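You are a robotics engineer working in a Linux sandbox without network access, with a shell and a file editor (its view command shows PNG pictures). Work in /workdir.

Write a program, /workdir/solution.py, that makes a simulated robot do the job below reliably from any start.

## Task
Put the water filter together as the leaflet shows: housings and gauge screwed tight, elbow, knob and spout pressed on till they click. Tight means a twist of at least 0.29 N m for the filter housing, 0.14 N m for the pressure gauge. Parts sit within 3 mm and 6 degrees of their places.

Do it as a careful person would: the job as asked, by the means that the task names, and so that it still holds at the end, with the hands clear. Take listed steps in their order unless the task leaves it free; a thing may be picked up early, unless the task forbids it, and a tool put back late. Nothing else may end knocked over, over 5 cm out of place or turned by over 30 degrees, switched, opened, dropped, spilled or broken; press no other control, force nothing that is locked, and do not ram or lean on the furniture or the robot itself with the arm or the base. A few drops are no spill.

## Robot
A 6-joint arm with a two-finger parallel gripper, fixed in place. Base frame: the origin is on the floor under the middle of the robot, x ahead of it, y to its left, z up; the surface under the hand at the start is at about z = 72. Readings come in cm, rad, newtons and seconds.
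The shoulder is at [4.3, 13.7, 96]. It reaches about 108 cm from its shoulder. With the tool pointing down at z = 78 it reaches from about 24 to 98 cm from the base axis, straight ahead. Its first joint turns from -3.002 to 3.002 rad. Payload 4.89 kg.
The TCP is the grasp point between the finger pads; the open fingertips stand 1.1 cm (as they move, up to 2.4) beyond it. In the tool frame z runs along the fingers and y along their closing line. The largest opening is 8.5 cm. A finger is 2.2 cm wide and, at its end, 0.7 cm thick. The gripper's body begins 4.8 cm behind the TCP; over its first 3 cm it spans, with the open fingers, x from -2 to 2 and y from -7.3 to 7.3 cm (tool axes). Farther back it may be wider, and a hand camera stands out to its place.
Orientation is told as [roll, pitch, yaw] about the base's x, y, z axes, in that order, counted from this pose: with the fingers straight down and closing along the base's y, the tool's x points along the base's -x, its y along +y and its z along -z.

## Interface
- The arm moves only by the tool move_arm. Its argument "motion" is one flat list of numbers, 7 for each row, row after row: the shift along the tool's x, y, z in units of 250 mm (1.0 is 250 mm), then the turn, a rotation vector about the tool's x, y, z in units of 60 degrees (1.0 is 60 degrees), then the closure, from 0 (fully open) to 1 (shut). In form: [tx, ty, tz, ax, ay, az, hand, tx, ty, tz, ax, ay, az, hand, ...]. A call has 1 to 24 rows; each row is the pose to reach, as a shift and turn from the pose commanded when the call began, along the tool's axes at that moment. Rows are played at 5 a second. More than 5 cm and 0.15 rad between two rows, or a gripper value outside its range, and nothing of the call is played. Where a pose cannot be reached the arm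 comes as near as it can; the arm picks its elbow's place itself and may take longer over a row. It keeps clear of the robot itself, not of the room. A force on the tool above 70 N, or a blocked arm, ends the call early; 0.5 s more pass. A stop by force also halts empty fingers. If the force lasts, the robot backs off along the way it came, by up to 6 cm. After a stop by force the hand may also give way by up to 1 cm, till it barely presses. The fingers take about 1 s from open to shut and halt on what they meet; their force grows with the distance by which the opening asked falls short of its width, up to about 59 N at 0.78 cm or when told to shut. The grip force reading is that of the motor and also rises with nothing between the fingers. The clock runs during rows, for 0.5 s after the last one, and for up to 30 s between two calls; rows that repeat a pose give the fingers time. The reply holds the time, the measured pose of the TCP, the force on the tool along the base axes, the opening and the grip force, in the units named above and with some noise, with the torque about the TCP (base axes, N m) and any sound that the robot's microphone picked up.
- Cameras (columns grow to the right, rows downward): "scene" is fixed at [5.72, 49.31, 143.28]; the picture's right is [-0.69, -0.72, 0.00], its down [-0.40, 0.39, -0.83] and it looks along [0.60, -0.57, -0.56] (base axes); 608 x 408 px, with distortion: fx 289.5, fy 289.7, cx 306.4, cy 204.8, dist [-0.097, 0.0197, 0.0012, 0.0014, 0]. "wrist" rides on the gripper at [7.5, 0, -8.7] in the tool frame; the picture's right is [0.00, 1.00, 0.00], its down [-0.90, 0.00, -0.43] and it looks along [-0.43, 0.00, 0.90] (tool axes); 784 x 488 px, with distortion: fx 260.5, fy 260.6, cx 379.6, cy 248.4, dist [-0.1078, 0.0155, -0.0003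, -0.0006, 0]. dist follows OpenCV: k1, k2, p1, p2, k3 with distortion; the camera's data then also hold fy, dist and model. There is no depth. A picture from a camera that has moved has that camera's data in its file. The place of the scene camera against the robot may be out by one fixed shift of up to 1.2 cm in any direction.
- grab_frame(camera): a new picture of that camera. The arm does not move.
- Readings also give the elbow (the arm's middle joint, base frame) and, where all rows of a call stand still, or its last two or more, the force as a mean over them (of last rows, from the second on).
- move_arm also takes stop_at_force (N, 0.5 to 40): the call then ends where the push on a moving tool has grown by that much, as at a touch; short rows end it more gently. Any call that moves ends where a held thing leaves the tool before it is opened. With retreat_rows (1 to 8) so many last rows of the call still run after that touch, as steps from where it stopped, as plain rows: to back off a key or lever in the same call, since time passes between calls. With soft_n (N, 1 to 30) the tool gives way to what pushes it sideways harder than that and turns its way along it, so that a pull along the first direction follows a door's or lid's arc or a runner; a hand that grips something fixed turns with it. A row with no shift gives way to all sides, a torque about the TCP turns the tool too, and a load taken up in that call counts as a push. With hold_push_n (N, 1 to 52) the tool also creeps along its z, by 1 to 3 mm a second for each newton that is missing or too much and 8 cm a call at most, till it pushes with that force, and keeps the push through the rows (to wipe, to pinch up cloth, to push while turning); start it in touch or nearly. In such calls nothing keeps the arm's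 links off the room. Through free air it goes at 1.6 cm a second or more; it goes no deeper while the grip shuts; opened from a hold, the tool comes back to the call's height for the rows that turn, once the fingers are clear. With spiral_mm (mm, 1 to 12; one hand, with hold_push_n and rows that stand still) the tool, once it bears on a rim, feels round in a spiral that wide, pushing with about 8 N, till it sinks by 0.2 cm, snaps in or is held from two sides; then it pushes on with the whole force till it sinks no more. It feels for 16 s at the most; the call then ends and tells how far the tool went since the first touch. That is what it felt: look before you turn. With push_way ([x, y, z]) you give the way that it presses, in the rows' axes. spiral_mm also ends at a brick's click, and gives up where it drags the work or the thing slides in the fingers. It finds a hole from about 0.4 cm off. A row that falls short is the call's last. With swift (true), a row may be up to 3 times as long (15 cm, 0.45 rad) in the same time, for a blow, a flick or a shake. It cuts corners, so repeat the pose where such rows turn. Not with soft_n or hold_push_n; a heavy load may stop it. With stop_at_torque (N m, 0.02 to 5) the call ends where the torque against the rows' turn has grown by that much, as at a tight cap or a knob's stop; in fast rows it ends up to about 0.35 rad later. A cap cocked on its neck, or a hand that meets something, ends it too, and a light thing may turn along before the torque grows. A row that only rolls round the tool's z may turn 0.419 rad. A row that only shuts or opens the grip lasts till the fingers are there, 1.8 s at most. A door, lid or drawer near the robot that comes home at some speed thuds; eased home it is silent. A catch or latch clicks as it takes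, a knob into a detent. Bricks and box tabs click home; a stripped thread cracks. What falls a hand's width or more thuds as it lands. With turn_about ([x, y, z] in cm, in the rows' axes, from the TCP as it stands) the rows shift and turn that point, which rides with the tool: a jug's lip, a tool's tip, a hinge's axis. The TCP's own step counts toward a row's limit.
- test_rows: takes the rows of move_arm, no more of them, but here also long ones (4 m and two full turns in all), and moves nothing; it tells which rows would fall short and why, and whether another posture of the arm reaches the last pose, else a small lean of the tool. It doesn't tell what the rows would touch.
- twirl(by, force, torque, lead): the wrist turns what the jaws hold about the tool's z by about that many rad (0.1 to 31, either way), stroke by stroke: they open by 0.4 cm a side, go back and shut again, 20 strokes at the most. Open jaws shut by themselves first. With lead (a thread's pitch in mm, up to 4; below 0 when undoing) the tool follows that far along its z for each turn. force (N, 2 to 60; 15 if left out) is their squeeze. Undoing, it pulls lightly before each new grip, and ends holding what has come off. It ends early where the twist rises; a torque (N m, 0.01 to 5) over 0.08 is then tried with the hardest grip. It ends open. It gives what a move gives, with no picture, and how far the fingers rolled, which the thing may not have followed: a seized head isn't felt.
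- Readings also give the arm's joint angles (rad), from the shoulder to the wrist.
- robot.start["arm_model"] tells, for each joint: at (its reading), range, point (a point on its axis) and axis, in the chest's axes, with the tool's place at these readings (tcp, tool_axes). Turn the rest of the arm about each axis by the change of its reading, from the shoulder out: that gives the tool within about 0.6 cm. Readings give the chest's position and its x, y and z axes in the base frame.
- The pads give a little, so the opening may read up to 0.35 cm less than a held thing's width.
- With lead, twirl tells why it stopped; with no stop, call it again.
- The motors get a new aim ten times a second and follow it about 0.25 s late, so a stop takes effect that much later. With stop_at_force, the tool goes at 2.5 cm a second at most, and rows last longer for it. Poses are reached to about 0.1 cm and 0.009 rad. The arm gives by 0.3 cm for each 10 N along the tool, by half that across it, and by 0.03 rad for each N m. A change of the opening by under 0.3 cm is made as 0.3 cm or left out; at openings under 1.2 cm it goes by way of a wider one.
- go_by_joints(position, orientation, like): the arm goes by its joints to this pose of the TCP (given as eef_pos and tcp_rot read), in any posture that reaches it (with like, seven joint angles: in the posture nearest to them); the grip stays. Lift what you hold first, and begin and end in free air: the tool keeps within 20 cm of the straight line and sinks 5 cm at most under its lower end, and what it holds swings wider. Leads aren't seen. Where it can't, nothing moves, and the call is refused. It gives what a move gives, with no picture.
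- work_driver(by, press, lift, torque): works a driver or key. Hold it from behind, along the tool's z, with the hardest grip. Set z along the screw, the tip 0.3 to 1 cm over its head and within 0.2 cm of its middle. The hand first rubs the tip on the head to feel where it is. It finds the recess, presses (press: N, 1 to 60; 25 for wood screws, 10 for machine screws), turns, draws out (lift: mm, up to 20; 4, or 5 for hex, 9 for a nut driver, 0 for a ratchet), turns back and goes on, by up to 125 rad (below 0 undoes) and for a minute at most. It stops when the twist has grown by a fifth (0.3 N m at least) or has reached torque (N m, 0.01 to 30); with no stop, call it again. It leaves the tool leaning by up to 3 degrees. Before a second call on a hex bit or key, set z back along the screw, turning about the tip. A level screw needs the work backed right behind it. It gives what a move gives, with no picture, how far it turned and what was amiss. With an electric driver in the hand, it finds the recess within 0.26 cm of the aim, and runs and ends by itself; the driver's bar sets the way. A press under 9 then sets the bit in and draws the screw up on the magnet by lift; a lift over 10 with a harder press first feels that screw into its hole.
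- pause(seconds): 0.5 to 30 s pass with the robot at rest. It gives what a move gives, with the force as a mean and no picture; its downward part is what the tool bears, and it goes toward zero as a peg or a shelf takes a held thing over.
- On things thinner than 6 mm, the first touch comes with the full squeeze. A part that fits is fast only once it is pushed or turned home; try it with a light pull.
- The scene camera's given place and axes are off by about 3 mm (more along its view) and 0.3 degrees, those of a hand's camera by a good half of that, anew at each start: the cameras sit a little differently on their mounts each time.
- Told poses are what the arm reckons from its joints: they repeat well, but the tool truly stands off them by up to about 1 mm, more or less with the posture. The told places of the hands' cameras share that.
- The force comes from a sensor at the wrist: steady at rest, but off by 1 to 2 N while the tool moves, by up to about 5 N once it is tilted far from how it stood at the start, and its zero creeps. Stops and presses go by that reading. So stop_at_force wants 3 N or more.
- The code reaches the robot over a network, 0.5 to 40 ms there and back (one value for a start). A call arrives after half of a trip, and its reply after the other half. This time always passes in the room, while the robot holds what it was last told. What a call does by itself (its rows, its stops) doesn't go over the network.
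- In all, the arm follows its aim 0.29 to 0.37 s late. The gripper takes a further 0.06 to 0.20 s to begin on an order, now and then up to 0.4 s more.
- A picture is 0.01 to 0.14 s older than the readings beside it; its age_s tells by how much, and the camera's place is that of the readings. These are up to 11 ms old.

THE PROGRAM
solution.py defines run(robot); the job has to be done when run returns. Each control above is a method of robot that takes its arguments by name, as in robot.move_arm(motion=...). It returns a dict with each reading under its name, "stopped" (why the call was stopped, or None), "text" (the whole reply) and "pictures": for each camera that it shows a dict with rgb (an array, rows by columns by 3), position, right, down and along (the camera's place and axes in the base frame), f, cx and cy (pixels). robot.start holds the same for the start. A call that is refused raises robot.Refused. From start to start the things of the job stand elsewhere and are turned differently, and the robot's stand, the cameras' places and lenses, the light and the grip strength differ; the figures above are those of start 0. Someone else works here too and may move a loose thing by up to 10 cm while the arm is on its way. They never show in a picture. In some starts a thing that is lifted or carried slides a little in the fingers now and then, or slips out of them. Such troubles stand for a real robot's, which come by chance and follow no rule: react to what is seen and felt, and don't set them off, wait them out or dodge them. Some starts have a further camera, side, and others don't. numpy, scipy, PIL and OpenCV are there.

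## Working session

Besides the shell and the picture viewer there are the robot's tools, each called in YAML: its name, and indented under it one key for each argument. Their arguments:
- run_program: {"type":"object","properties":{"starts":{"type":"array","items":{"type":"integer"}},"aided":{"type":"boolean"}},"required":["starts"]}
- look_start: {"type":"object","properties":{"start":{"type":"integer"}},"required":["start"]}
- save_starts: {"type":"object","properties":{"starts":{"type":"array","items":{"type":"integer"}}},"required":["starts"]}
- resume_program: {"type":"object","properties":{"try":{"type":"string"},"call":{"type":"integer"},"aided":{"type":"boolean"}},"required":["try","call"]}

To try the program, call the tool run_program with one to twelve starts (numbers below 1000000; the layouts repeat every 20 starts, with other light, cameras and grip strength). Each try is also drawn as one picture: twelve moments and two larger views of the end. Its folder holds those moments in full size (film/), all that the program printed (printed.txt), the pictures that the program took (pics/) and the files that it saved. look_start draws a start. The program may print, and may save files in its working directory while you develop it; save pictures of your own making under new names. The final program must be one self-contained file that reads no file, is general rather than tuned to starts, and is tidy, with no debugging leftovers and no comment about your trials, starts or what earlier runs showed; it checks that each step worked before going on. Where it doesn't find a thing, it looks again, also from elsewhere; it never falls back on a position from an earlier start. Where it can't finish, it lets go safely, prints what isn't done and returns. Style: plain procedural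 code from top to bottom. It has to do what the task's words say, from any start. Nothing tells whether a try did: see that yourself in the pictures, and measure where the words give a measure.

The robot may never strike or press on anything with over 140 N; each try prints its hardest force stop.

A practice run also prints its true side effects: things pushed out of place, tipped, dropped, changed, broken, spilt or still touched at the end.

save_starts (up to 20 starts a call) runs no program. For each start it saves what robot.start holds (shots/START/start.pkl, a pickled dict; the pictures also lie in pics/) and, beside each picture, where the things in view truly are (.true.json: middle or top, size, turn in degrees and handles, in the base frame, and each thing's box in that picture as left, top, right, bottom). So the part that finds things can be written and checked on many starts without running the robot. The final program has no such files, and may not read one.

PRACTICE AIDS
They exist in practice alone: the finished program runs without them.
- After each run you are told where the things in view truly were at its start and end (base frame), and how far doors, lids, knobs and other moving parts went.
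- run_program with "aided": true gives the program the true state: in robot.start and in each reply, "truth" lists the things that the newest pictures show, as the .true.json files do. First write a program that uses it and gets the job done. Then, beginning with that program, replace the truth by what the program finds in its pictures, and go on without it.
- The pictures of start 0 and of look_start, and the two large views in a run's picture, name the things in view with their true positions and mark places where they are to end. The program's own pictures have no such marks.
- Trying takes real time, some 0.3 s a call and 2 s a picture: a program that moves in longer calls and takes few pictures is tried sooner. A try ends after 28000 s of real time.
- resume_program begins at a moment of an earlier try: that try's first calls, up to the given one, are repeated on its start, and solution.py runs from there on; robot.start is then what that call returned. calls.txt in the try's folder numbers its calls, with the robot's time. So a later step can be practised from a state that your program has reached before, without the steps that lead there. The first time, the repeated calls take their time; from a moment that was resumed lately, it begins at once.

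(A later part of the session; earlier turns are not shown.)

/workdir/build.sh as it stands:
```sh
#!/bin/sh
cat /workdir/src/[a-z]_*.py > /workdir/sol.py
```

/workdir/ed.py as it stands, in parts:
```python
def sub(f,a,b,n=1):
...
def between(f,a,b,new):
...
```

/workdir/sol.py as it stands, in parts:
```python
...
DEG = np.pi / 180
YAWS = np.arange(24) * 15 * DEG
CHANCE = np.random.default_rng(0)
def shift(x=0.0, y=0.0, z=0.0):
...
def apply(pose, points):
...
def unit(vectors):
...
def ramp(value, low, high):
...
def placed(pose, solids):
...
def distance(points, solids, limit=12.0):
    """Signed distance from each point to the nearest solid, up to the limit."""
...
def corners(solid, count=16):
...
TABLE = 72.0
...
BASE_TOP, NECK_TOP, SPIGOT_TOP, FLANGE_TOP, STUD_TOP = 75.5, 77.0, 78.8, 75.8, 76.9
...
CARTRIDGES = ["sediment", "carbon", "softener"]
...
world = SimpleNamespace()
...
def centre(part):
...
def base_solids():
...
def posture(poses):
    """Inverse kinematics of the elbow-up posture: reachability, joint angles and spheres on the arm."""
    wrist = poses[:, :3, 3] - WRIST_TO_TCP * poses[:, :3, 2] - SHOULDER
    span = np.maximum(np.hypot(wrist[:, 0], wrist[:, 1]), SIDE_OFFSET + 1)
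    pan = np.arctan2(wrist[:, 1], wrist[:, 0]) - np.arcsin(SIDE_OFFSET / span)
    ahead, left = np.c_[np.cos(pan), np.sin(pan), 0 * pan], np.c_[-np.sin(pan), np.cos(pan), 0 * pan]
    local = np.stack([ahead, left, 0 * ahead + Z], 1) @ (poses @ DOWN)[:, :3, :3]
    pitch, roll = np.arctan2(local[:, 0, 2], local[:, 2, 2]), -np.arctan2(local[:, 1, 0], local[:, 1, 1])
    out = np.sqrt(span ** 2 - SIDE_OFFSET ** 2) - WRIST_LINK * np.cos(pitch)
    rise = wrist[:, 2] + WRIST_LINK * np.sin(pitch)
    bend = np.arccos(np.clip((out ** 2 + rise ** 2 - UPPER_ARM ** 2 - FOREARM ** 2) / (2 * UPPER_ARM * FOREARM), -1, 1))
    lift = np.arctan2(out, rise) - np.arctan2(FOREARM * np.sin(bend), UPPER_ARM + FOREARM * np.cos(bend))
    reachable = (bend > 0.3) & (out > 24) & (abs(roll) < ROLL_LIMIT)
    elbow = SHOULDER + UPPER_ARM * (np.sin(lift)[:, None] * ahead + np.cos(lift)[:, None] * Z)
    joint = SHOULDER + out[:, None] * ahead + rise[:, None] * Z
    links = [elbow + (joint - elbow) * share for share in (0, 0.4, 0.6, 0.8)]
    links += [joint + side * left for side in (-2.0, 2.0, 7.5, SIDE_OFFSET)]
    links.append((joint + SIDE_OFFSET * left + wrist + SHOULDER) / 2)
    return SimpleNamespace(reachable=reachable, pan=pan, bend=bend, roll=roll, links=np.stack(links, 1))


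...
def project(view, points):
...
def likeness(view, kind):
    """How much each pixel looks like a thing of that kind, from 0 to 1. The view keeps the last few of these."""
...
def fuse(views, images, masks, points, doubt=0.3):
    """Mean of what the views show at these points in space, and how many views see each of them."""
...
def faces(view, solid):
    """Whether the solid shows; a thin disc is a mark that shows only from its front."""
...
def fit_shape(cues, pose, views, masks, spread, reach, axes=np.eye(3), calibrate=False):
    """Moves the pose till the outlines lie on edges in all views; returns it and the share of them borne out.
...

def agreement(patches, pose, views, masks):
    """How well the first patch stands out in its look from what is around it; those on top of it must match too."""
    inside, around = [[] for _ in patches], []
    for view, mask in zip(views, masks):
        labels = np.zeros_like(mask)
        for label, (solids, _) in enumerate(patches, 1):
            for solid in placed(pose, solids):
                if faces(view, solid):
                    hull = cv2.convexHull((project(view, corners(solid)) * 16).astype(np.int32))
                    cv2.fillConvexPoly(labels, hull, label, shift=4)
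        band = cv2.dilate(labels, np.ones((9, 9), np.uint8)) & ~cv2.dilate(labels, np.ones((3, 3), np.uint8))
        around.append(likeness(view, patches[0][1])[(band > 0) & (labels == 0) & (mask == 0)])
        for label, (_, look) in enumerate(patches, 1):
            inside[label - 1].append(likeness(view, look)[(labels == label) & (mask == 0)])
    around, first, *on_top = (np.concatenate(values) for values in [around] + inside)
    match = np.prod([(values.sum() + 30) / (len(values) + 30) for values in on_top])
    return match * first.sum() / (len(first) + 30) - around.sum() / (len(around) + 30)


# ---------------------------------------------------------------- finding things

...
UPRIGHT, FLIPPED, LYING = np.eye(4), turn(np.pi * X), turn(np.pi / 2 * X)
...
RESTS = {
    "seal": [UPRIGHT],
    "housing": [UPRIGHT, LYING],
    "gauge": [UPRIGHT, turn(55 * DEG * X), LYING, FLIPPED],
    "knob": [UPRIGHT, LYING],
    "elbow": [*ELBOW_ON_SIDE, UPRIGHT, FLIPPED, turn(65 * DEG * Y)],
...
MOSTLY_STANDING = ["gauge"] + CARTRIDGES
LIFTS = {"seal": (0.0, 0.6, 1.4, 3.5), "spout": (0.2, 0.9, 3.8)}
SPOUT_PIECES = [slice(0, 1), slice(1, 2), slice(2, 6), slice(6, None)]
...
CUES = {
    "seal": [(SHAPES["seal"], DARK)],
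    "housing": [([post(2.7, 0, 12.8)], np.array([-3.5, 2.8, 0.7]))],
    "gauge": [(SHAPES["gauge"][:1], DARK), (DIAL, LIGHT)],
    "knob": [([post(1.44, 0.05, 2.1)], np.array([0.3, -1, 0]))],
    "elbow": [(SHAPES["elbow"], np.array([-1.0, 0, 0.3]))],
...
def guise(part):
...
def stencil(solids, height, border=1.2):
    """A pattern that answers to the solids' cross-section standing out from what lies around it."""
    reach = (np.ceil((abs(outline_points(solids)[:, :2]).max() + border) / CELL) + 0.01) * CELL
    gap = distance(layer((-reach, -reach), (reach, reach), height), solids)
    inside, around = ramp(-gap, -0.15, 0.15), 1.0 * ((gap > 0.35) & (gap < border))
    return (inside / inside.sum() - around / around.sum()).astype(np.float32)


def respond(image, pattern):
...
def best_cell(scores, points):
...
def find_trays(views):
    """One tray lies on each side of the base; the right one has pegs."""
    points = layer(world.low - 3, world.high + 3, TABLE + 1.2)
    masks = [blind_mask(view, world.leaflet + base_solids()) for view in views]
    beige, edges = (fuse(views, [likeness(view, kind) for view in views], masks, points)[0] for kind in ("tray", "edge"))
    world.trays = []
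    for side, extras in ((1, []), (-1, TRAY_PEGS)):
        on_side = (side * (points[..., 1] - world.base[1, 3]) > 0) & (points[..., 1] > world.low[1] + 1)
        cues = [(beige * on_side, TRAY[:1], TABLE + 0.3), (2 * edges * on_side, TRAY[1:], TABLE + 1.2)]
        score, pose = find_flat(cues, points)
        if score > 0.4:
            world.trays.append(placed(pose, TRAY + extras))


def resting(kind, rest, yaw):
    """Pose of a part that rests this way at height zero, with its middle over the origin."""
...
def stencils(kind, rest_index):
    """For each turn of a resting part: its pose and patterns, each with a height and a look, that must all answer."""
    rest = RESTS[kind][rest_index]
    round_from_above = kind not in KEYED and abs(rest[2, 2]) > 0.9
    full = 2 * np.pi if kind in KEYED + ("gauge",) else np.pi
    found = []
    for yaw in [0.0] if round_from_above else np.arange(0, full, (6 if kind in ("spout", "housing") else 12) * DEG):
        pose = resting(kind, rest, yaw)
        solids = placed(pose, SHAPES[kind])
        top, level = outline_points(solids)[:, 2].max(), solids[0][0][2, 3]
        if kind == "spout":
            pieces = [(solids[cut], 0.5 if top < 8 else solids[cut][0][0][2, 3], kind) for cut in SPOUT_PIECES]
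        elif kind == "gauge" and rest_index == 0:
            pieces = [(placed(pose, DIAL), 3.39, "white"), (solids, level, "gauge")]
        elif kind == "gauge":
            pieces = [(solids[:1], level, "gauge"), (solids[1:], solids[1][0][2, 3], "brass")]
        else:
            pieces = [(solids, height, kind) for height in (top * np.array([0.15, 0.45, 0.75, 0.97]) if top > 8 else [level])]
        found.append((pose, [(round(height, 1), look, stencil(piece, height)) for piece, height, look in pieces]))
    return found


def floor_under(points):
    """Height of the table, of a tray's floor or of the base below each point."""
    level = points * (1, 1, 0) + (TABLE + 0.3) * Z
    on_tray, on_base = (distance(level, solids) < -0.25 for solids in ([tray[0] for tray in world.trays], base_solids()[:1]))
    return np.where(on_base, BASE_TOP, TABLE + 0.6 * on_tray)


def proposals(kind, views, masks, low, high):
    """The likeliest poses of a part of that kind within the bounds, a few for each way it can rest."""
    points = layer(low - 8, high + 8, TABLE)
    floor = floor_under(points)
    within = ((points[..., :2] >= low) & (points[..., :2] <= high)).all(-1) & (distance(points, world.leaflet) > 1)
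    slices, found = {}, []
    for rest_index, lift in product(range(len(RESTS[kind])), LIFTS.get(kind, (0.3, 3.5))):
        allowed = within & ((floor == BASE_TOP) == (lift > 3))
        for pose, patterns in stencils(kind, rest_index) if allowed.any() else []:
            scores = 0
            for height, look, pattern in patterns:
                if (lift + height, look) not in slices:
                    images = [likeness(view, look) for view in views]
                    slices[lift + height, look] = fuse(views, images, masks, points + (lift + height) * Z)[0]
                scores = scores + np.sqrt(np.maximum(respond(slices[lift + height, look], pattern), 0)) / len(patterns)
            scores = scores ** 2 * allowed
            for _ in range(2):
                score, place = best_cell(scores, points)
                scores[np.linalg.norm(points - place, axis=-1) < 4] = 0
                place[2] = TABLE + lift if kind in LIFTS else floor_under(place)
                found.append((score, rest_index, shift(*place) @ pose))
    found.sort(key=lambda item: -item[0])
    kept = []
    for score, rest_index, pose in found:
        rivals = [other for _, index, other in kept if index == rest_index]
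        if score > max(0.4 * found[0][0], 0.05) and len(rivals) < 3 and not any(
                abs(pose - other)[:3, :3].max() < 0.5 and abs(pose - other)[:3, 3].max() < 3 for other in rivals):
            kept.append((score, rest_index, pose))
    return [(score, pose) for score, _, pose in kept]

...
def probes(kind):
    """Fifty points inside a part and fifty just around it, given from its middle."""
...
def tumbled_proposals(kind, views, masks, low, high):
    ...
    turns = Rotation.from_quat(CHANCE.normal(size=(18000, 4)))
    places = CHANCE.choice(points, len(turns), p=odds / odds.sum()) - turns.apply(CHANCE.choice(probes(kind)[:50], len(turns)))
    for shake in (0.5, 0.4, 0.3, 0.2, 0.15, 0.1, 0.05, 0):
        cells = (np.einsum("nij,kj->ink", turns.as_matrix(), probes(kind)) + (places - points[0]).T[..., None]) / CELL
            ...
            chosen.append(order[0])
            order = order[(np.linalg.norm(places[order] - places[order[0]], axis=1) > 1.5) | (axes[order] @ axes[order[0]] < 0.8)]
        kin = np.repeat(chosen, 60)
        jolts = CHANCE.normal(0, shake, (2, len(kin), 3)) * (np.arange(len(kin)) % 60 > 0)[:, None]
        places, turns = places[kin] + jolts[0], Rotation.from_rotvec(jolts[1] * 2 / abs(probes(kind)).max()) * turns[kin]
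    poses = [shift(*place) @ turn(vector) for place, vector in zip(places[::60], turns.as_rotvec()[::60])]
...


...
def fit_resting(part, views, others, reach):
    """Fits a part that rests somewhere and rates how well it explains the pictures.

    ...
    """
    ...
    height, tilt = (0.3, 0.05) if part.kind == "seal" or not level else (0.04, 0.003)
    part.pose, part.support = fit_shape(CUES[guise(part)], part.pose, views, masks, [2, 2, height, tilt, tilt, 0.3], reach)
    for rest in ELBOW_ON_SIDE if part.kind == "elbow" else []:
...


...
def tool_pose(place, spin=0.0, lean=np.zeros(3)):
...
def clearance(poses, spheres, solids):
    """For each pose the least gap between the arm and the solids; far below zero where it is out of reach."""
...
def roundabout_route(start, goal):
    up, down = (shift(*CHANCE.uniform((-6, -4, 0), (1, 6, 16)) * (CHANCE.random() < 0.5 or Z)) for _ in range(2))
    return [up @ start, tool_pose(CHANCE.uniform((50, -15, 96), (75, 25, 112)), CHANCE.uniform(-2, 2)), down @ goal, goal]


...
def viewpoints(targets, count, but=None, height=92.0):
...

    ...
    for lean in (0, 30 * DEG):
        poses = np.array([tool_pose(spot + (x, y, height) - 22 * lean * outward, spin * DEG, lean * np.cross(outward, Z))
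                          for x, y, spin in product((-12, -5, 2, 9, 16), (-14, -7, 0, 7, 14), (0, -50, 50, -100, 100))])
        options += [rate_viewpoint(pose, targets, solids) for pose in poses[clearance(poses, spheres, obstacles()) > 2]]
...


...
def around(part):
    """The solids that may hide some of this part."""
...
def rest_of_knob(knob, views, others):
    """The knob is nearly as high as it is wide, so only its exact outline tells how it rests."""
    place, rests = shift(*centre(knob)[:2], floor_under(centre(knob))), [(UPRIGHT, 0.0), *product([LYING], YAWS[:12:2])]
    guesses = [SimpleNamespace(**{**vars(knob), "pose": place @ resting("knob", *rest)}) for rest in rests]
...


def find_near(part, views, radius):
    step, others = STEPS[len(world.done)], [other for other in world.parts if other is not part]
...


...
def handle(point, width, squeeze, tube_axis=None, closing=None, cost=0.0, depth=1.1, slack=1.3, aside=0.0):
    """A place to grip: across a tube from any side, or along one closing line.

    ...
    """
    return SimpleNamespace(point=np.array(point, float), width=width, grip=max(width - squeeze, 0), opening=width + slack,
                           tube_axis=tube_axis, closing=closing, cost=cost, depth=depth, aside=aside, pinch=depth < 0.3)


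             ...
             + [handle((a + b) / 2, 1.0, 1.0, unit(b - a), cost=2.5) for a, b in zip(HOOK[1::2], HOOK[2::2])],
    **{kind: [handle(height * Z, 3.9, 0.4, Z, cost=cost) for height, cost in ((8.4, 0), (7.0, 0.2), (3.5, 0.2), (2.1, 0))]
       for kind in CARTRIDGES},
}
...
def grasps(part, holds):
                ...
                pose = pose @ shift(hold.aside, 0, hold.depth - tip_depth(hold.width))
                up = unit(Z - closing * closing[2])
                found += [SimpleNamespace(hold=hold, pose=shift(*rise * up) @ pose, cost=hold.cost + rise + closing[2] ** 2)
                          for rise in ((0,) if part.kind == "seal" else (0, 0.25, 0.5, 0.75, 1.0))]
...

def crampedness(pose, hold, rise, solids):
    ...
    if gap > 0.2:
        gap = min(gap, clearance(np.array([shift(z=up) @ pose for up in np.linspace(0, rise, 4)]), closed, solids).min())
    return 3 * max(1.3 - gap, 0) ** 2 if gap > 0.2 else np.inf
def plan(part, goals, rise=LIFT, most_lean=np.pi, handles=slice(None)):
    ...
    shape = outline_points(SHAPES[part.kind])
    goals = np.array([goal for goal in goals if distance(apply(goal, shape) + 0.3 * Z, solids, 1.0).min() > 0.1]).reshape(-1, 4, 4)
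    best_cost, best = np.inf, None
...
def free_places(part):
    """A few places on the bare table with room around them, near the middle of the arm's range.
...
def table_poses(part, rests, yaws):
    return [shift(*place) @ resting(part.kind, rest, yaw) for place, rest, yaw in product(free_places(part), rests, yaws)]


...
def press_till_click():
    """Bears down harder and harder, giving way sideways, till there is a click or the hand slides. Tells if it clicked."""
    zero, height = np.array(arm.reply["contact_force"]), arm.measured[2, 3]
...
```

```bash
cd /workdir && cat > lint.py <<'E'
import ast,re,collections
s=open('sol.py').read(); t=ast.parse(s)
words=collections.Counter(re.findall(r'\w+',s))
for n in t.body:
    names=[n.name] if isinstance(n,(ast.FunctionDef,ast.ClassDef)) else [x.id for x in ast.walk(n) if isinstance(x,ast.Name) and isinstance(x.ctx,ast.Store)] if isinstance(n,ast.Assign) else [a.asname or a.name for a in n.names] if isinstance(n,(ast.Import,ast.ImportFrom)) else []
    for x in names:
        if words[x]<2: print('unused',x)
    if isinstance(n,ast.FunctionDef):
        st={x.id for x in ast.walk(n) if isinstance(x,ast.Name) and isinstance(x.ctx,ast.Store)}|{a.arg for a in n.args.args}
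        ld={x.id for x in ast.walk(n) if isinstance(x,ast.Name) and isinstance(x.ctx,ast.Load)}
        if st-ld-{'_'}: print(n.name,'unused',st-ld-{'_'})
import sol,builtins
top=set(vars(sol))
for n in t.body:
    if isinstance(n,ast.FunctionDef):
        st={x.id for x in ast.walk(n) if isinstance(x,ast.Name) and isinstance(x.ctx,ast.Store)}|{x.arg for x in ast.walk(n) if isinstance(x,ast.arg)}
        ld={x.id for x in ast.walk(n) if isinstance(x,ast.Name) and isinstance(x.ctx,ast.Load)}
        if ld-st-top-set(dir(builtins)): print(n.name,'undefined',ld-st-top-set(dir(builtins)))
        if st&top: print(n.name,'shadows',st&top)
print('long',sum(len(l)>120 for l in s.split('\n')),'lines',s.count('\n'))
E
python3 lint.py; cat v/o1 v/o2 | cut -c1-160 | tail -24
```

```text
posture shadows {'lift'}
agreement shadows {'around', 'look'}
stencil shadows {'around'}
stencils shadows {'look'}
proposals shadows {'lift', 'look'}
run undefined {'trouble'}
long 17 lines 1968
0 56s 459sim |hous (down U[56 18]) |hous (down L[56 13]) (down U[56 18]) |gaug (down U[56 18]) |knob press 12/-1 |elbo h0 35/-110 (down U[60 6]) h0 12/-31 on 12
1 55s 501sim |carb (down U[58 7]) |hous (down U[68 9]) |hous (down L[54 9]) (down U[68 9]) |knob press 12/-12 |elbo h0 55/-104 (down U[54 3]) h0 12/137 on 12/2 
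2 45s 459sim |hous (down U[58 17]) |hous (down U[58 17]) |knob press 12/-0 |elbo h6 12/-88 (down L[54 12]) h0 35/-90 (down U[48 1]) h0 12/-30 on 12/-0 press 12/
3 49s 446sim |hous (down U[58 -8]) |knob press 12/-15 |elbo h0 12/-29 (down L[54 -6]) h0 35/-90 (down U[54 -5]) h0 12/-45 on 12/0 press 12/0 |spou h1 35/-25 on 
4 44s 484sim |sedi (down U[56 3]) |hous (down U[68 1]) |knob press 24/-24 |elbo h6 24/-11 (down L[54 3]) h0 45/90 on 45/-5 press 45/-5 |spou h1 15/-7 (down L[52
5 54s 474sim |hous (down U[58 14]) |hous (down U[58 14]) |knob press 12/-15 |elbo h7 25/45 (down L[58 15]) h1 24/-76 (down U[58 14]) h0 12/-105 on 12/0 press 12
6 39s 406sim |hous (down U[78 24]) |knob press 12/-30 |elbo h0 35/-19 (down U[78 25]) h1 24/15 on 24/-90 press 24/-90 |spou h1 45/-22 on 43/180 h0 0/90 press 5/
7 47s 460sim |hous (down U[52 16]) |hous (down U[52 16]) |knob press 24/-15 |elbo h0 35/-32 (down U[56 -1]) h0 12/-15 on 12/0 press 12/0 |spou h2 24/-48 (down L
8 58s 480sim |hous (down U[64 13]) |knob press 12/3 |elbo (drag True) (drag True) h1 0/99 (down L[66 13]) h1 24/9 (down U[56 13]) h0 12/91 on 12/1 press 12/1 |s
9 52s 449sim |hous (down U[58 6]) |knob press 12/-7 |elbo h6 1/-77 (down L[52 12]) h0 35/-90 (down U[56 -1]) h0 12/-41 on 12/4 press 12/4 |spou h1 24/-19 (down 
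10 48s 383sim |knob press 12/-16 |elbo h0 35/-26 (down U[58 -2]) h0 12/134 on 12/-1 press 12/-1 |spou h2 47/-41 on 47/118 h0 0/14 press 5/-1
11 52s 484sim |soft (down U[56 -2]) |hous (down U[60 12]) |hous (down U[58 12]) |knob press 12/-15 |elbo h6 24/-88 (down L[58 12]) h0 35/-90 (down U[52 1]) h0 1
  fixed 12 carbon [ 98. -28.  74.] [ 79.9 -44.9  77.8]
12 76s 472sim |knob press 12/-25 |elbo (drag True) h0 0/-111 (down L[54 -4]) h0 45/-90 (down U[54 -5]) h0 12/130 on 12/-5 press 12/-5 |spou h6 12/-57 (down L[60
13 38s 418sim |hous (down U[62 -1]) |hous (down U[62 -1]) |knob press 12/-15 |elbo h0 35/-47 (down U[52 0]) h0 12/-30 on 12/0 press 12/0 |spou h2 45/93 on 43/-1
14 46s 425sim |hous (down U[66 7]) |knob press 12/-15 |elbo h2 35/-8 (down U[54 0]) h0 12/-30 on 12/-0 press 12/-0 |spou h1 0/-53 (down L[52 7]) h2 35/-90 on 55
  fixed 15 housing [96. 39. 75.] [95.3 36.4 74.8]
15 47s 425sim |hous (down L[54 7]) (down U[62 1]) |knob press 12/-15 |elbo h0 35/-97 (down U[54 -2]) h0 12/-30 on 12/-0 press 12/-0 |spou h2 35/-36 on 56/-90 h0
16 48s 462sim |hous (down U[62 11]) |hous (down U[70 7]) |knob press 24/-15 |elbo h0 45/-16 (down U[54 1]) h0 12/135 on 12/0 press 12/0 |spou h6 12/-67 (down L[
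17 47s 459sim |hous (down U[62 13]) |knob press 24/-15 |elbo h0 24/-59 (down L[52 3]) h0 35/90 (down U[52 1]) h0 12/-30 on 12/0 press 12/0 |spou h1 0/-93 (down 
18 46s 473sim |hous (down U[58 5]) |knob press 24/-15 |elbo h7 45/80 (down L[48 -4]) h0 45/-90 (down U[54 -1]) h0 12/135 on 12/-0 press 12/-0 |spou h1 15/2 (dow
19 55s 454sim |soft (down U[62 8]) |hous (down U[48 4]) |knob press 35/-6 |elbo h0 1/-13 (down L[52 0]) h0 35/-90 (down U[52 1]) h0 12/-25 on 12/5 press 12/5 |s
```

```bash
cd /workdir && cat > e3.py <<'E'
from ed import *
sub('d','''    beige, edges = (fuse(views, [likeness(view, kind) for view in views], masks, points)[0] for kind in ("tray", "edge"))''','''    beige, _ = fuse(views, [likeness(view, "tray") for view in views], masks, points)
    edges, _ = fuse(views, [likeness(view, "edge") for view in views], masks, points)''')
sub('d','''            pieces = [(solids, height, kind) for height in (top * np.array([0.15, 0.45, 0.75, 0.97]) if top > 8 else [level])]
        found.append((pose, [(round(height, 1), look, stencil(piece, height)) for piece, height, look in pieces]))''','''            heights = top * np.array([0.15, 0.45, 0.75, 0.97]) if top > 8 else [level]
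            pieces = [(solids, height, kind) for height in heights]
        found.append((pose, [(round(height, 1), colour, stencil(piece, height)) for piece, height, colour in pieces]))''')
sub('d','each with a height and a look, that must all answer','each with a height and a colour, to be matched')
sub('d','''    on_tray, on_base = (distance(level, solids) < -0.25 for solids in ([tray[0] for tray in world.trays], base_solids()[:1]))''','''    on_tray = distance(level, [tray[0] for tray in world.trays]) < -0.25
    on_base = distance(level, base_solids()[:1]) < -0.25''')
sub('d','''    places = CHANCE.choice(points, len(turns), p=odds / odds.sum()) - turns.apply(CHANCE.choice(probes(kind)[:50], len(turns)))''','''    places = CHANCE.choice(points, len(turns), p=odds / odds.sum())
    places -= turns.apply(CHANCE.choice(probes(kind)[:50], len(turns)))''')
sub('d','''            order = order[(np.linalg.norm(places[order] - places[order[0]], axis=1) > 1.5) | (axes[order] @ axes[order[0]] < 0.8)]''','''            elsewhere = np.linalg.norm(places[order] - places[order[0]], axis=1) > 1.5
            order = order[elsewhere | (axes[order] @ axes[order[0]] < 0.8)]''')
sub('d','''        places, turns = places[kin] + jolts[0], Rotation.from_rotvec(jolts[1] * 2 / abs(probes(kind)).max()) * turns[kin]''','''        places = places[kin] + jolts[0]
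        turns = Rotation.from_rotvec(jolts[1] * 2 / abs(probes(kind)).max()) * turns[kin]''')
sub('d','''    part.pose, part.support = fit_shape(CUES[guise(part)], part.pose, views, masks, [2, 2, height, tilt, tilt, 0.3], reach)''','''    spread = [2, 2, height, tilt, tilt, 0.3]
    part.pose, part.support = fit_shape(CUES[guise(part)], part.pose, views, masks, spread, reach)''')
between('d','    for rest_index, lift in product(','    found.sort(key=lambda item: -item[0])','''    for rest_index, rise in product(range(len(RESTS[kind])), RISES.get(kind, (0.3, 3.5))):
        allowed = within & ((floor == BASE_TOP) == (rise > 3))
        for pose, patterns in stencils(kind, rest_index) if allowed.any() else []:
            scores = 0
            for height, colour, pattern in patterns:
                if (rise + height, colour) not in slices:
                    images = [likeness(view, colour) for view in views]
                    slices[rise + height, colour] = fuse(views, images, masks, points + (rise + height) * Z)[0]
                scores = scores + np.sqrt(np.maximum(respond(slices[rise + height, colour], pattern), 0))
            scores = (scores / len(patterns)) ** 2 * allowed
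            for _ in range(2):
                score, place = best_cell(scores, points)
                scores[np.linalg.norm(points - place, axis=-1) < 4] = 0
                place[2] = TABLE + rise if kind in RISES else floor_under(place)
                found.append((score, rest_index, shift(*place) @ pose))
''')
sub('d','LIFTS = {','RISES = {')
sub('d','''    inside, around = ramp(-gap, -0.15, 0.15), 1.0 * ((gap > 0.35) & (gap < border))
    return (inside / inside.sum() - around / around.sum()).astype(np.float32)''','''    inside, outside = ramp(-gap, -0.15, 0.15), 1.0 * ((gap > 0.35) & (gap < border))
    return (inside / inside.sum() - outside / outside.sum()).astype(np.float32)''')
between('c','def agreement(',None,'''def agreement(patches, pose, views, masks):
    """How well the first patch stands out by its colour from what is around it; those on top of it must match too."""
    inside, outside = [[] for _ in patches], []
    for view, mask in zip(views, masks):
        labels = np.zeros_like(mask)
        for label, (solids, _) in enumerate(patches, 1):
            for solid in placed(pose, solids):
                if faces(view, solid):
                    hull = cv2.convexHull((project(view, corners(solid)) * 16).astype(np.int32))
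                    cv2.fillConvexPoly(labels, hull, label, shift=4)
        band = cv2.dilate(labels, np.ones((9, 9), np.uint8)) & ~cv2.dilate(labels, np.ones((3, 3), np.uint8))
        outside.append(likeness(view, patches[0][1])[(band > 0) & (labels == 0) & (mask == 0)])
        for label, (_, colour) in enumerate(patches, 1):
            inside[label - 1].append(likeness(view, colour)[(labels == label) & (mask == 0)])
    outside, first, *on_top = (np.concatenate(values) for values in [outside] + inside)
    match = np.prod([(values.sum() + 30) / (len(values) + 30) for values in on_top])
    return match * first.sum() / (len(first) + 30) - outside.sum() / (len(outside) + 30)


''')
sub('b','    lift = np.arctan2(out, rise)','    slant = np.arctan2(out, rise)')
sub('b','(np.sin(lift)[:, None] * ahead + np.cos(lift)[:, None] * Z)','(np.sin(slant)[:, None] * ahead + np.cos(slant)[:, None] * Z)')
sub('e','''    return [up @ start, tool_pose(CHANCE.uniform((50, -15, 96), (75, 25, 112)), CHANCE.uniform(-2, 2)), down @ goal, goal]''','''    halfway = tool_pose(CHANCE.uniform((50, -15, 96), (75, 25, 112)), CHANCE.uniform(-2, 2))
    return [up @ start, halfway, down @ goal, goal]''')
sub('f','''        poses = np.array([tool_pose(spot + (x, y, height) - 22 * lean * outward, spin * DEG, lean * np.cross(outward, Z))
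''','''        place, tilt = spot - 22 * lean * outward, lean * np.cross(outward, Z)
        poses = np.array([tool_pose(place + (x, y, height), spin * DEG, tilt)
''')
between('f','    place, rests = shift(*centre(knob)','def find_near(','''    place = shift(*centre(knob)[:2], floor_under(centre(knob)))
    poses = [place @ resting("knob", rest, yaw) for rest, yaw in [(UPRIGHT, 0.0), *product([LYING], YAWS[:12:2])]]
    guesses = [knob] + [SimpleNamespace(**{**vars(knob), "pose": pose}) for pose in poses]
    return max(guesses, key=lambda guess: fit_resting(guess, views, others, 0.8) + 0.05 * guess.pose[2, 2] ** 8)


''')
sub('g','''    return SimpleNamespace(point=np.array(point, float), width=width, grip=max(width - squeeze, 0), opening=width + slack,
                           tube_axis=tube_axis, closing=closing, cost=cost, depth=depth, aside=aside, pinch=depth < 0.3)''','''    return SimpleNamespace(point=np.array(point, float), width=width, grip=max(width - squeeze, 0),
                           opening=width + slack, tube_axis=tube_axis, closing=closing, cost=cost,
                           depth=depth, aside=aside, pinch=depth < 0.3)''')
sub('g','''    **{kind: [handle(height * Z, 3.9, 0.4, Z, cost=cost) for height, cost in ((8.4, 0), (7.0, 0.2), (3.5, 0.2), (2.1, 0))]
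       for kind in CARTRIDGES},''','''    **dict.fromkeys(CARTRIDGES, [handle(height * Z, 3.9, 0.4, Z, cost=cost)
                                 for height, cost in ((8.4, 0), (7.0, 0.2), (3.5, 0.2), (2.1, 0))]),''')
sub('g','''                up = unit(Z - closing * closing[2])
                found += [SimpleNamespace(hold=hold, pose=shift(*rise * up) @ pose, cost=hold.cost + rise + closing[2] ** 2)''','''                up, cost = unit(Z - closing * closing[2]), hold.cost + closing[2] ** 2
                found += [SimpleNamespace(hold=hold, pose=shift(*rise * up) @ pose, cost=cost + rise)''')
sub('g','''        gap = min(gap, clearance(np.array([shift(z=up) @ pose for up in np.linspace(0, rise, 4)]), closed, solids).min())''','''        way_up = np.array([shift(z=up) @ pose for up in np.linspace(0, rise, 4)])
        gap = min(gap, clearance(way_up, closed, solids).min())''')
sub('g','''    goals = np.array([goal for goal in goals if distance(apply(goal, shape) + 0.3 * Z, solids, 1.0).min() > 0.1]).reshape(-1, 4, 4)''','''    goals = np.array([goal for goal in goals if distance(apply(goal, shape) + 0.3 * Z, solids, 1.0).min() > 0.1])''')
sub('g','''    return [shift(*place) @ resting(part.kind, rest, yaw) for place, rest, yaw in product(free_places(part), rests, yaws)]''','''    return [shift(*place) @ resting(part.kind, rest, yaw)
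            for place, rest, yaw in product(free_places(part), rests, yaws)]''')
sub('h','''"""Bears down harder and harder, giving way sideways, till there is a click or the hand slides. Tells if it clicked."""''','''"""Bears down harder and harder, giving way sideways, till it clicks or the hand slides. Tells if it clicked."""''')
E
python3 e3.py; ./build.sh; python3 lint.py; python3 t40.py | head -3; python3 dry.py 11 4 | cut -c1-250; python3 t26.py 2>&1 | tail -3; sed -n 1,25p t26.py
```

```text
run undefined {'trouble'}
long 0 lines 1981
039_start0 True [-0.02 -0.03 -0.03] 90 -0.2 axis z -0.0 outlet z -5.5 side -1
039_start0 True [-0.01 -0.02 -0.03] 90 -0.5 axis z -0.0 outlet z -5.5 side -1
039_start9 True [0.02 -0.13 0.03] 90 -2.1 axis z -0.0 outlet z -5.5 side -1
11 41s 484sim |soft (down U[56 -2]) |hous (down U[60 12]) |hous (down U[58 12]) |knob press 12/-15 |elbo h6 24/-88 (down L[58 12]) h0 35/-90 (down U[52 1]) h0 12/-30 on 12/0 press 12/0 |spou h2 0/-64 (down L[54 8]) h2 35/-90 on 55/-15 h0 0/75 press 5
4 35s 482sim |sedi (down U[56 3]) |hous (down U[68 1]) |knob press 24/-24 |elbo h6 24/-11 (down L[54 3]) h0 45/90 on 45/-5 press 45/-5 |spou h1 15/-7 (down L[52 3]) h2 35/-90 on 55/-5 h0 0/-95 press 5/-5
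"""survey margins: merit of true parts, and best false candidate"""
from off import *
import sys
for pre in sys.argv[2:]:
    R=Run(pre); s=R.tagged('survey')[0]; R.load(s)
    ns=[n for n,v in R.V.items() if v['call']<=s['call']]; views=[R.view(n) for n in ns]
    old=world.parts; world.parts=[]
    for kind in sorted([st.kind for st in STEPS],key=FINDING_ORDER.index):
        p=find_part(kind,views,world.parts,world.low,world.high); world.parts+=[p] if p else []
    out=['%s%.2f%s'%(p.kind[:4],p.merit,'' if min(np.linalg.norm(centre(p)-centre(o)) for o in old if o.kind==p.kind)<.6 else '!') for p in world.parts if p.kind in sys.argv[1]]
    keep=dict(LEAST_MERIT); 
    for kind in sys.argv[1].split(','):
        sol.LEAST_MERIT[kind]=0.3
        p=find_part(kind,views,world.parts,world.low,world.high); out.append('F%s %s'%(kind[:4],p and '%.2f%s'%(p.merit,np.round(centre(p)).astype(int))))
    sol.LEAST_MERIT.clear(); sol.LEAST_MERIT.update(keep)
    print(pre[4:],' '.join(out),flush=True)
```

```bash
cd /workdir && python3 t26.py knob,gauge,spout,elbow 039_start4 039_start9; cp sol.py solution.py; df -h /workdir | tail -1; free -m
```

```text
start4 knob2.32 elbo2.05 gaug1.68 spou1.13 Fknob None Fgaug 0.32[ 89 -23  74] Fspou 0.51[74 21 73] Felbo None
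start9 knob2.46 elbo2.35 gaug1.96 spou1.26 Fknob None Fgaug 0.54[ 70 -33  74] Fspou 0.49[58 41 73] Felbo None
/dev/vda        252G  3.5G   78G   5% /
               total        used        free      shared  buff/cache   available
Mem:            3984         331        3492          13         401        3653
Swap:              0           0           0
```

run_program:
  starts: [100,101,102,103,104,105,106]

```text
start 100: the program ran to its end; ended at 1491 s after 947 calls; force stops 0; side effects: none; picture: runs/044_start100/film.png
truly, at the start (base frame, cm): filter base middle [81.6, 14.9, 75.4], turned -91.0 degrees; housing seal middle [68.0, 49.6, 73.6], turned -87.0 degrees; sediment cartridge middle [78.5, -8.3, 77.8], turned -18.0 degrees; housing seal middle [68.4, 42.5, 73.6], turned -87.0 degrees; carbon cartridge middle [72.8, -20.7, 77.8], turned -150.0 degrees; housing seal middle [68.7, 35.4, 73.6], turned -87.0 degrees; softener cartridge middle [67.9, 21.3, 77.2], turned 59.0 degrees; filter housing middle [56.4, 21.3, 74.8], turned -161.0 degrees; filter housing middle [76.4, 42.9, 79.0], turned -87.0 degrees; filter housing middle [77.6, 50.5, 75.4], turned -108.0 degrees; inlet elbow middle [67.2, 12.4, 72.9], turned 160.0 degrees; pressure gauge middle [87.6, -20.6, 73.6], turned 65.0 degrees; valve knob middle [67.4, -7.6, 73.7], turned -1.0 degrees; swan spout middle [78.8, -30.9, 72.8], turned 174.0 degrees; draining tray middle [69.8, -15.2, 72.9], turned -88.0 degrees
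truly, at the end (base frame, cm): filter base middle [81.6, 14.9, 75.4], turned -91.0 degrees; housing seal middle [84.4, 6.0, 75.7], turned -89.0 degrees; sediment cartridge middle [84.5, 23.7, 82.3], turned 11.0 degrees; housing seal middle [84.3, 14.8, 75.7], turned -68.0 degrees; carbon cartridge middle [84.3, 14.8, 82.3], turned -118.0 degrees; housing seal middle [84.5, 23.6, 75.7], turned -147.0 degrees; softener cartridge middle [84.3, 6.0, 82.3], turned 44.0 degrees; filter housing middle [84.4, 14.8, 82.4], turned -154.0 degrees; filter housing middle [84.5, 23.6, 82.4], turned -109.0 degrees; filter housing middle [84.3, 6.0, 82.4], turned 144.0 degrees; inlet elbow middle [77.3, 26.8, 77.4], turned -91.0 degrees; pressure gauge middle [77.2, 19.3, 77.5], turned 111.0 degrees; valve knob middle [77.1, 10.5, 76.9], turned 74.0 degrees; swan spout middle [74.6, 3.7, 82.7], turned -90.0 degrees
Step 2: the part slipped out of the fingers
The water filter is put together.

start 101: the program ran to its end; ended at 1464 s after 875 calls; force stops 0; side effects: none; picture: runs/044_start101/film.png
truly, at the start (base frame, cm): filter base middle [86.3, 11.8, 75.4], turned -88.0 degrees; housing seal middle [74.2, 49.5, 73.6], turned -90.0 degrees; sediment cartridge middle [85.1, -21.9, 77.8], turned 136.0 degrees; housing seal middle [74.2, 42.4, 73.6], turned -90.0 degrees; carbon cartridge middle [87.4, -32.5, 77.2], turned 150.0 degrees; housing seal middle [74.2, 35.3, 73.6], turned -90.0 degrees; softener cartridge middle [70.5, 13.2, 77.2], turned -7.0 degrees; filter housing middle [89.8, 42.8, 75.4], turned 84.0 degrees; filter housing middle [82.2, 42.4, 79.0], turned -90.0 degrees; filter housing middle [56.1, 22.2, 74.8], turned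 90.0 degrees; inlet elbow middle [74.3, 19.9, 72.9], turned -14.0 degrees; pressure gauge middle [80.9, -8.4, 74.3], turned 38.0 degrees; valve knob middle [76.1, -20.7, 73.7], turned -112.0 degrees; swan spout middle [94.9, -18.7, 73.4], turned -132.0 degrees; draining tray middle [78.7, -15.6, 72.9], turned -90.0 degrees
truly, at the end (base frame, cm): filter base middle [86.2, 11.8, 75.4], turned -88.0 degrees; housing seal middle [89.3, 3.0, 75.7], turned -104.0 degrees; sediment cartridge middle [88.7, 20.6, 82.3], turned 168.0 degrees; housing seal middle [89.0, 11.9, 75.7], turned -135.0 degrees; carbon cartridge middle [89.0, 11.8, 82.3], turned -117.0 degrees; housing seal middle [88.8, 20.7, 75.7], turned -136.0 degrees; softener cartridge middle [89.3, 3.1, 82.3], turned -20.0 degrees; filter housing middle [89.3, 3.1, 82.4], turned -25.0 degrees; filter housing middle [88.8, 20.7, 82.4], turned -108.0 degrees; filter housing middle [89.0, 11.9, 82.4], turned -30.0 degrees; inlet elbow middle [81.5, 23.5, 77.4], turned -89.0 degrees; pressure gauge middle [81.7, 16.0, 77.5], turned -19.0 degrees; valve knob middle [82.0, 7.2, 76.9], turned -66.0 degrees; swan spout middle [79.7, 0.4, 82.7], turned -88.0 degrees
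The water filter is put together.

start 102: the program ran to its end; ended at 1399 s after 850 calls; force stops 0; side effects: none; picture: runs/044_start102/film.png
truly, at the start (base frame, cm): filter base middle [71.8, 9.4, 75.4], turned -90.0 degrees; housing seal middle [59.0, 43.9, 73.6], turned -88.0 degrees; sediment cartridge middle [58.2, -37.4, 77.2], turned 45.0 degrees; housing seal middle [59.3, 36.8, 73.6], turned -88.0 degrees; carbon cartridge middle [74.6, -27.3, 77.8], turned -170.0 degrees; housing seal middle [59.5, 29.7, 73.6], turned -88.0 degrees; softener cartridge middle [92.5, -13.9, 77.2], turned -165.0 degrees; filter housing middle [74.7, 37.7, 75.4], turned -119.0 degrees; filter housing middle [67.3, 37.1, 79.0], turned -88.0 degrees; filter housing middle [54.3, 14.9, 74.8], turned 152.0 degrees; inlet elbow middle [82.7, -31.4, 72.9], turned 92.0 degrees; pressure gauge middle [55.7, -0.6, 73.7], turned -73.0 degrees; valve knob middle [70.7, -14.1, 73.7], turned -156.0 degrees; swan spout middle [62.7, -15.0, 73.4], turned -38.0 degrees; draining tray middle [63.7, -20.6, 72.9], turned -90.0 degrees; leaflet middle [89.2, 12.4, 85.3], turned -90.0 degrees
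truly, at the end (base frame, cm): filter base middle [71.6, 9.4, 75.4], turned -91.0 degrees; housing seal middle [74.3, 0.5, 75.7], turned -96.0 degrees; sediment cartridge middle [74.6, 18.2, 82.3], turned 89.0 degrees; housing seal middle [74.4, 9.3, 75.7], turned -164.0 degrees; carbon cartridge middle [74.4, 9.3, 82.3], turned -140.0 degrees; housing seal middle [74.5, 18.1, 75.7], turned -135.0 degrees; softener cartridge middle [74.2, 0.5, 82.3], turned 137.0 degrees; filter housing middle [74.3, 0.5, 82.4], turned 109.0 degrees; filter housing middle [74.5, 18.1, 82.4], turned -109.0 degrees; filter housing middle [74.4, 9.3, 82.4], turned 128.0 degrees; inlet elbow middle [67.4, 21.3, 77.4], turned -91.0 degrees; pressure gauge middle [67.3, 13.8, 77.5], turned -58.0 degrees; valve knob middle [67.2, 5.0, 76.9], turned 159.0 degrees; swan spout middle [64.6, -1.8, 82.7], turned -90.0 degrees; leaflet middle [89.2, 12.4, 85.3], turned -90.0 degrees
The water filter is put together.

start 103: the program ran to its end; ended at 1318 s after 830 calls; force stops 0; side effects: none; picture: runs/044_start103/film.png
truly, at the start (base frame, cm): filter base middle [72.2, -1.6, 75.4], turned -90.0 degrees; housing seal middle [57.6, 34.4, 73.6], turned -86.0 degrees; sediment cartridge middle [68.5, -30.5, 77.8], turned 91.0 degrees; housing seal middle [58.0, 27.3, 73.6], turned -86.0 degrees; carbon cartridge middle [72.9, -45.3, 77.2], turned -85.0 degrees; housing seal middle [58.5, 20.1, 73.6], turned -86.0 degrees; softener cartridge middle [59.2, -3.2, 77.2], turned 165.0 degrees; filter housing middle [68.4, 33.1, 75.4], turned -95.0 degrees; filter housing middle [66.0, 27.8, 79.0], turned -86.0 degrees; filter housing middle [70.5, 20.6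, 79.0], turned -86.0 degrees; pressure gauge middle [43.4, 4.2, 73.7], turned -73.0 degrees; valve knob middle [68.8, -22.1, 73.7], turned -9.0 degrees; swan spout middle [63.5, -46.0, 73.6], turned 60.0 degrees; draining tray middle [62.5, 27.6, 72.7], turned -86.0 degrees
truly, at the end (base frame, cm): filter base middle [72.1, -1.6, 75.4], turned -90.0 degrees; housing seal middle [74.9, -10.4, 75.7], turned -103.0 degrees; sediment cartridge middle [74.9, 7.1, 82.3], turned 126.0 degrees; housing seal middle [74.9, -1.6, 75.7], turned -71.0 degrees; carbon cartridge middle [74.9, -1.6, 82.3], turned -56.0 degrees; housing seal middle [74.8, 7.2, 75.7], turned -157.0 degrees; softener cartridge middle [74.9, -10.4, 82.3], turned 165.0 degrees; filter housing middle [74.9, -10.4, 82.4], turned -135.0 degrees; filter housing middle [74.9, -1.6, 82.4], turned -135.0 degrees; filter housing middle [74.8, 7.2, 82.4], turned -77.0 degrees; inlet elbow middle [67.6, 10.2, 77.4], turned -91.0 degrees; pressure gauge middle [67.7, 2.8, 77.5], turned -13.0 degrees; valve knob middle [67.7, -6.0, 76.9], turned 65.0 degrees; swan spout middle [65.2, -12.9, 82.7], turned -90.0 degrees; draining tray middle [62.5, 27.6, 72.7], turned -86.0 degrees; leaflet middle [89.8, 6.3, 85.3], turned -90.0 degrees
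The water filter is put together.

start 104: the program ran to its end; ended at 1641 s after 1003 calls; force stops 0; side effects: none; picture: runs/044_start104/film.png
truly, at the start (base frame, cm): filter base middle [86.0, -6.5, 75.4], turned -95.0 degrees; housing seal middle [72.9, 30.0, 73.6], turned -90.0 degrees; sediment cartridge middle [95.7, -42.2, 77.2], turned 158.0 degrees; housing seal middle [72.9, 22.8, 73.6], turned -90.0 degrees; carbon cartridge middle [82.2, -44.3, 77.8], turned 165.0 degrees; housing seal middle [73.0, 15.7, 73.6], turned -90.0 degrees; softener cartridge middle [83.7, -33.9, 77.8], turned 18.0 degrees; filter housing middle [84.9, 30.4, 79.0], turned -90.0 degrees; filter housing middle [80.9, 22.9, 79.0], turned -90.0 degrees; filter housing middle [65.7, -6.3, 74.8], turned 141.0 degrees; inlet elbow middle [98.3, -31.3, 72.9], turned -15.0 degrees; pressure gauge middle [71.7, -52.8, 73.7], turned 25.0 degrees; valve knob middle [78.0, -25.9, 73.7], turned 145.0 degrees; swan spout middle [84.2, -50.2, 72.8], turned -3.0 degrees; draining tray middle [78.7, -35.6, 72.9], turned -90.0 degrees
truly, at the end (base frame, cm): filter base middle [86.0, -6.5, 75.4], turned -94.0 degrees; housing seal middle [88.1, -15.5, 75.7], turned -101.0 degrees; sediment cartridge middle [89.5, 2.0, 82.3], turned -174.0 degrees; housing seal middle [89.4, 2.1, 75.7], turned -135.0 degrees; carbon cartridge middle [88.7, -6.6, 82.3], turned -174.0 degrees; housing seal middle [88.9, -6.6, 75.7], turned -94.0 degrees; softener cartridge middle [88.1, -15.4, 82.3], turned 30.0 degrees; filter housing middle [88.8, -6.7, 82.4], turned -144.0 degrees; filter housing middle [89.5, 2.1, 82.4], turned -127.0 degrees; filter housing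 middle [88.1, -15.5, 82.4], turned 126.0 degrees; inlet elbow middle [82.5, 5.7, 77.4], turned -94.0 degrees; pressure gauge middle [82.0, -1.7, 77.5], turned 70.0 degrees; valve knob middle [81.3, -10.5, 76.9], turned -168.0 degrees; swan spout middle [78.3, -17.1, 82.7], turned -94.0 degrees; draining tray middle [77.4, 22.9, 72.7], turned -90.0 degrees
Step 11: the part slipped out of the fingers
The water filter is put together.

start 105: the program ran to its end; ended at 1514 s after 947 calls; force stops 0; side effects: none; picture: runs/044_start105/film.png
truly, at the start (base frame, cm): filter base middle [77.2, 8.4, 75.4], turned -90.0 degrees; housing seal middle [63.1, 45.9, 73.6], turned -92.0 degrees; sediment cartridge middle [62.9, 1.5, 77.2], turned 178.0 degrees; housing seal middle [62.8, 38.8, 73.6], turned -92.0 degrees; carbon cartridge middle [88.1, -17.4, 77.2], turned -152.0 degrees; housing seal middle [62.5, 31.7, 73.6], turned -92.0 degrees; softener cartridge middle [71.2, -14.3, 77.8], turned -54.0 degrees; filter housing middle [73.0, 46.4, 75.4], turned -138.0 degrees; filter housing middle [70.8, 38.5, 79.0], turned -92.0 degrees; filter housing middle [57.9, 14.2, 74.8], turned 147.0 degrees; inlet elbow middle [72.9, -33.6, 73.5], turned 72.0 degrees; pressure gauge middle [64.3, -35.8, 73.7], turned -130.0 degrees; valve knob middle [75.4, -22.0, 73.7], turned -124.0 degrees; swan spout middle [77.5, -36.0, 72.9], turned 163.0 degrees; draining tray middle [68.0, -19.0, 72.9], turned -89.0 degrees
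truly, at the end (base frame, cm): filter base middle [77.1, 8.4, 75.4], turned -90.0 degrees; housing seal middle [80.0, -0.4, 75.7], turned -107.0 degrees; sediment cartridge middle [79.9, 17.2, 82.3], turned -167.0 degrees; housing seal middle [79.9, 8.5, 75.7], turned -136.0 degrees; carbon cartridge middle [79.9, 8.4, 82.3], turned -136.0 degrees; housing seal middle [79.9, 17.3, 75.7], turned -137.0 degrees; softener cartridge middle [79.9, -0.4, 82.3], turned -39.0 degrees; filter housing middle [79.9, -0.4, 82.4], turned 145.0 degrees; filter housing middle [79.9, 17.2, 82.4], turned -110.0 degrees; filter housing middle [79.9, 8.4, 82.4], turned -19.0 degrees; inlet elbow middle [72.7, 20.3, 77.4], turned -91.0 degrees; pressure gauge middle [72.7, 12.8, 77.5], turned -83.0 degrees; valve knob middle [72.7, 4.0, 76.9], turned -98.0 degrees; swan spout middle [70.2, -2.8, 82.7], turned -90.0 degrees
Step 11: the knob was not gripped
The water filter is put together.

start 106: the program ran to its end; ended at 1273 s after 793 calls; force stops 0; side effects: none; picture: runs/044_start106/film.png
truly, at the start (base frame, cm): filter base middle [67.2, -6.6, 75.4], turned -90.0 degrees; housing seal middle [51.7, 30.2, 73.6], turned -87.0 degrees; sediment cartridge middle [55.0, -12.1, 77.2], turned 180.0 degrees; housing seal middle [52.1, 23.1, 73.6], turned -87.0 degrees; carbon cartridge middle [61.9, -31.2, 77.8], turned 88.0 degrees; housing seal middle [52.5, 16.0, 73.6], turned -87.0 degrees; softener cartridge middle [53.0, -5.8, 77.2], turned -150.0 degrees; filter housing middle [50.2, 5.6, 74.8], turned 127.0 degrees; filter housing middle [60.1, 23.6, 79.0], turned -87.0 degrees; filter housing middle [64.5, 16.3, 79.0], turned -87.0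 degrees; inlet elbow middle [68.0, -28.8, 73.5], turned 71.0 degrees; pressure gauge middle [54.4, -54.1, 73.7], turned -9.0 degrees; valve knob middle [63.5, -39.6, 73.7], turned -16.0 degrees; swan spout middle [74.6, -42.3, 73.8], turned -179.0 degrees; draining tray middle [58.7, -35.6, 72.9], turned -90.0 degrees; leaflet middle [84.2, -2.6, 85.3], turned -90.0 degrees
truly, at the end (base frame, cm): filter base middle [67.1, -6.7, 75.4], turned -90.0 degrees; housing seal middle [69.9, -15.5, 75.7], turned -119.0 degrees; sediment cartridge middle [69.9, 2.0, 82.3], turned -164.0 degrees; housing seal middle [69.9, -6.8, 75.7], turned -89.0 degrees; carbon cartridge middle [69.9, -6.7, 82.3], turned 118.0 degrees; housing seal middle [69.9, 2.1, 75.7], turned -165.0 degrees; softener cartridge middle [70.0, -15.5, 82.3], turned -150.0 degrees; filter housing middle [69.9, -15.5, 82.4], turned -106.0 degrees; filter housing middle [69.9, -6.7, 82.4], turned -138.0 degrees; filter housing middle [69.9, 2.1, 82.4], turned -91.0 degrees; inlet elbow middle [62.7, 5.1, 77.4], turned -89.0 degrees; pressure gauge middle [62.7, -2.4, 77.5], turned 36.0 degrees; valve knob middle [62.7, -11.2, 76.9], turned -1.0 degrees; swan spout middle [60.3, -18.0, 82.7], turned -90.0 degrees; draining tray middle [56.6, 23.4, 72.7], turned -87.0 degrees; leaflet middle [84.2, -2.6, 85.3], turned -90.0 degrees
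The water filter is put together.
```

```bash
cd /workdir; cmp sol.py solution.py && echo same; ls runs/044_start105 runs/044_start105/film; ls runs/044_start105/pics | wc -l; ls runs/044_start105/pics | tail -4; cat sheet.py; tail -3 runs/044_start105/calls.txt
```

```text
same
runs/044_start105:
calls.txt
film
film.png
pics
printed.txt
solution.py

runs/044_start105/film:
00_0s.png
01_39s.png
02_116s.png
03_166s.png
04_239s.png
05_366s.png
06_514s.png
07_786s.png
08_920s.png
09_1076s.png
10_1347s.png
11_1514s.png
332
985_wrist.json
985_wrist.png
991_wrist.json
991_wrist.png
import cv2,glob,numpy as np,sys
# usage: sheet.py [run-prefix|-] first last [crop]
a=sys.argv[1:]
d=sorted(glob.glob('runs/'+(a[0] if a and a[0]!='-' else '')+'*'))[-1]
fs=sorted(glob.glob(d+'/pics/*wrist.png'),key=lambda f:int(f.split('/')[-1].split('_')[0]))
fs=fs[int(a[1]):int(a[2])] if len(a)>2 else fs[1:]
crop=a[3] if len(a)>3 else 'c'
ims=[]
for f in fs:
    im=cv2.imread(f)
    im=im[100:400,190:590].copy() if crop=='c' else cv2.resize(im,(523,325),interpolation=cv2.INTER_AREA)
    cv2.putText(im,f.split('/')[-1][:-10],(4,16),0,.55,(0,255,255),2); ims.append(im)
n=4 if crop=='c' else 3
ims+=[ims[0]*0]*(-len(ims)%n)
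cv2.imwrite('v/a.png',np.vstack([np.hstack(ims[i:i+n]) for i in range(0,len(ims),n)])); print(d,len(fs))
945 1509.5 s move_arm
946 1512.2 s move_arm
947 1514.0 s move_arm
```

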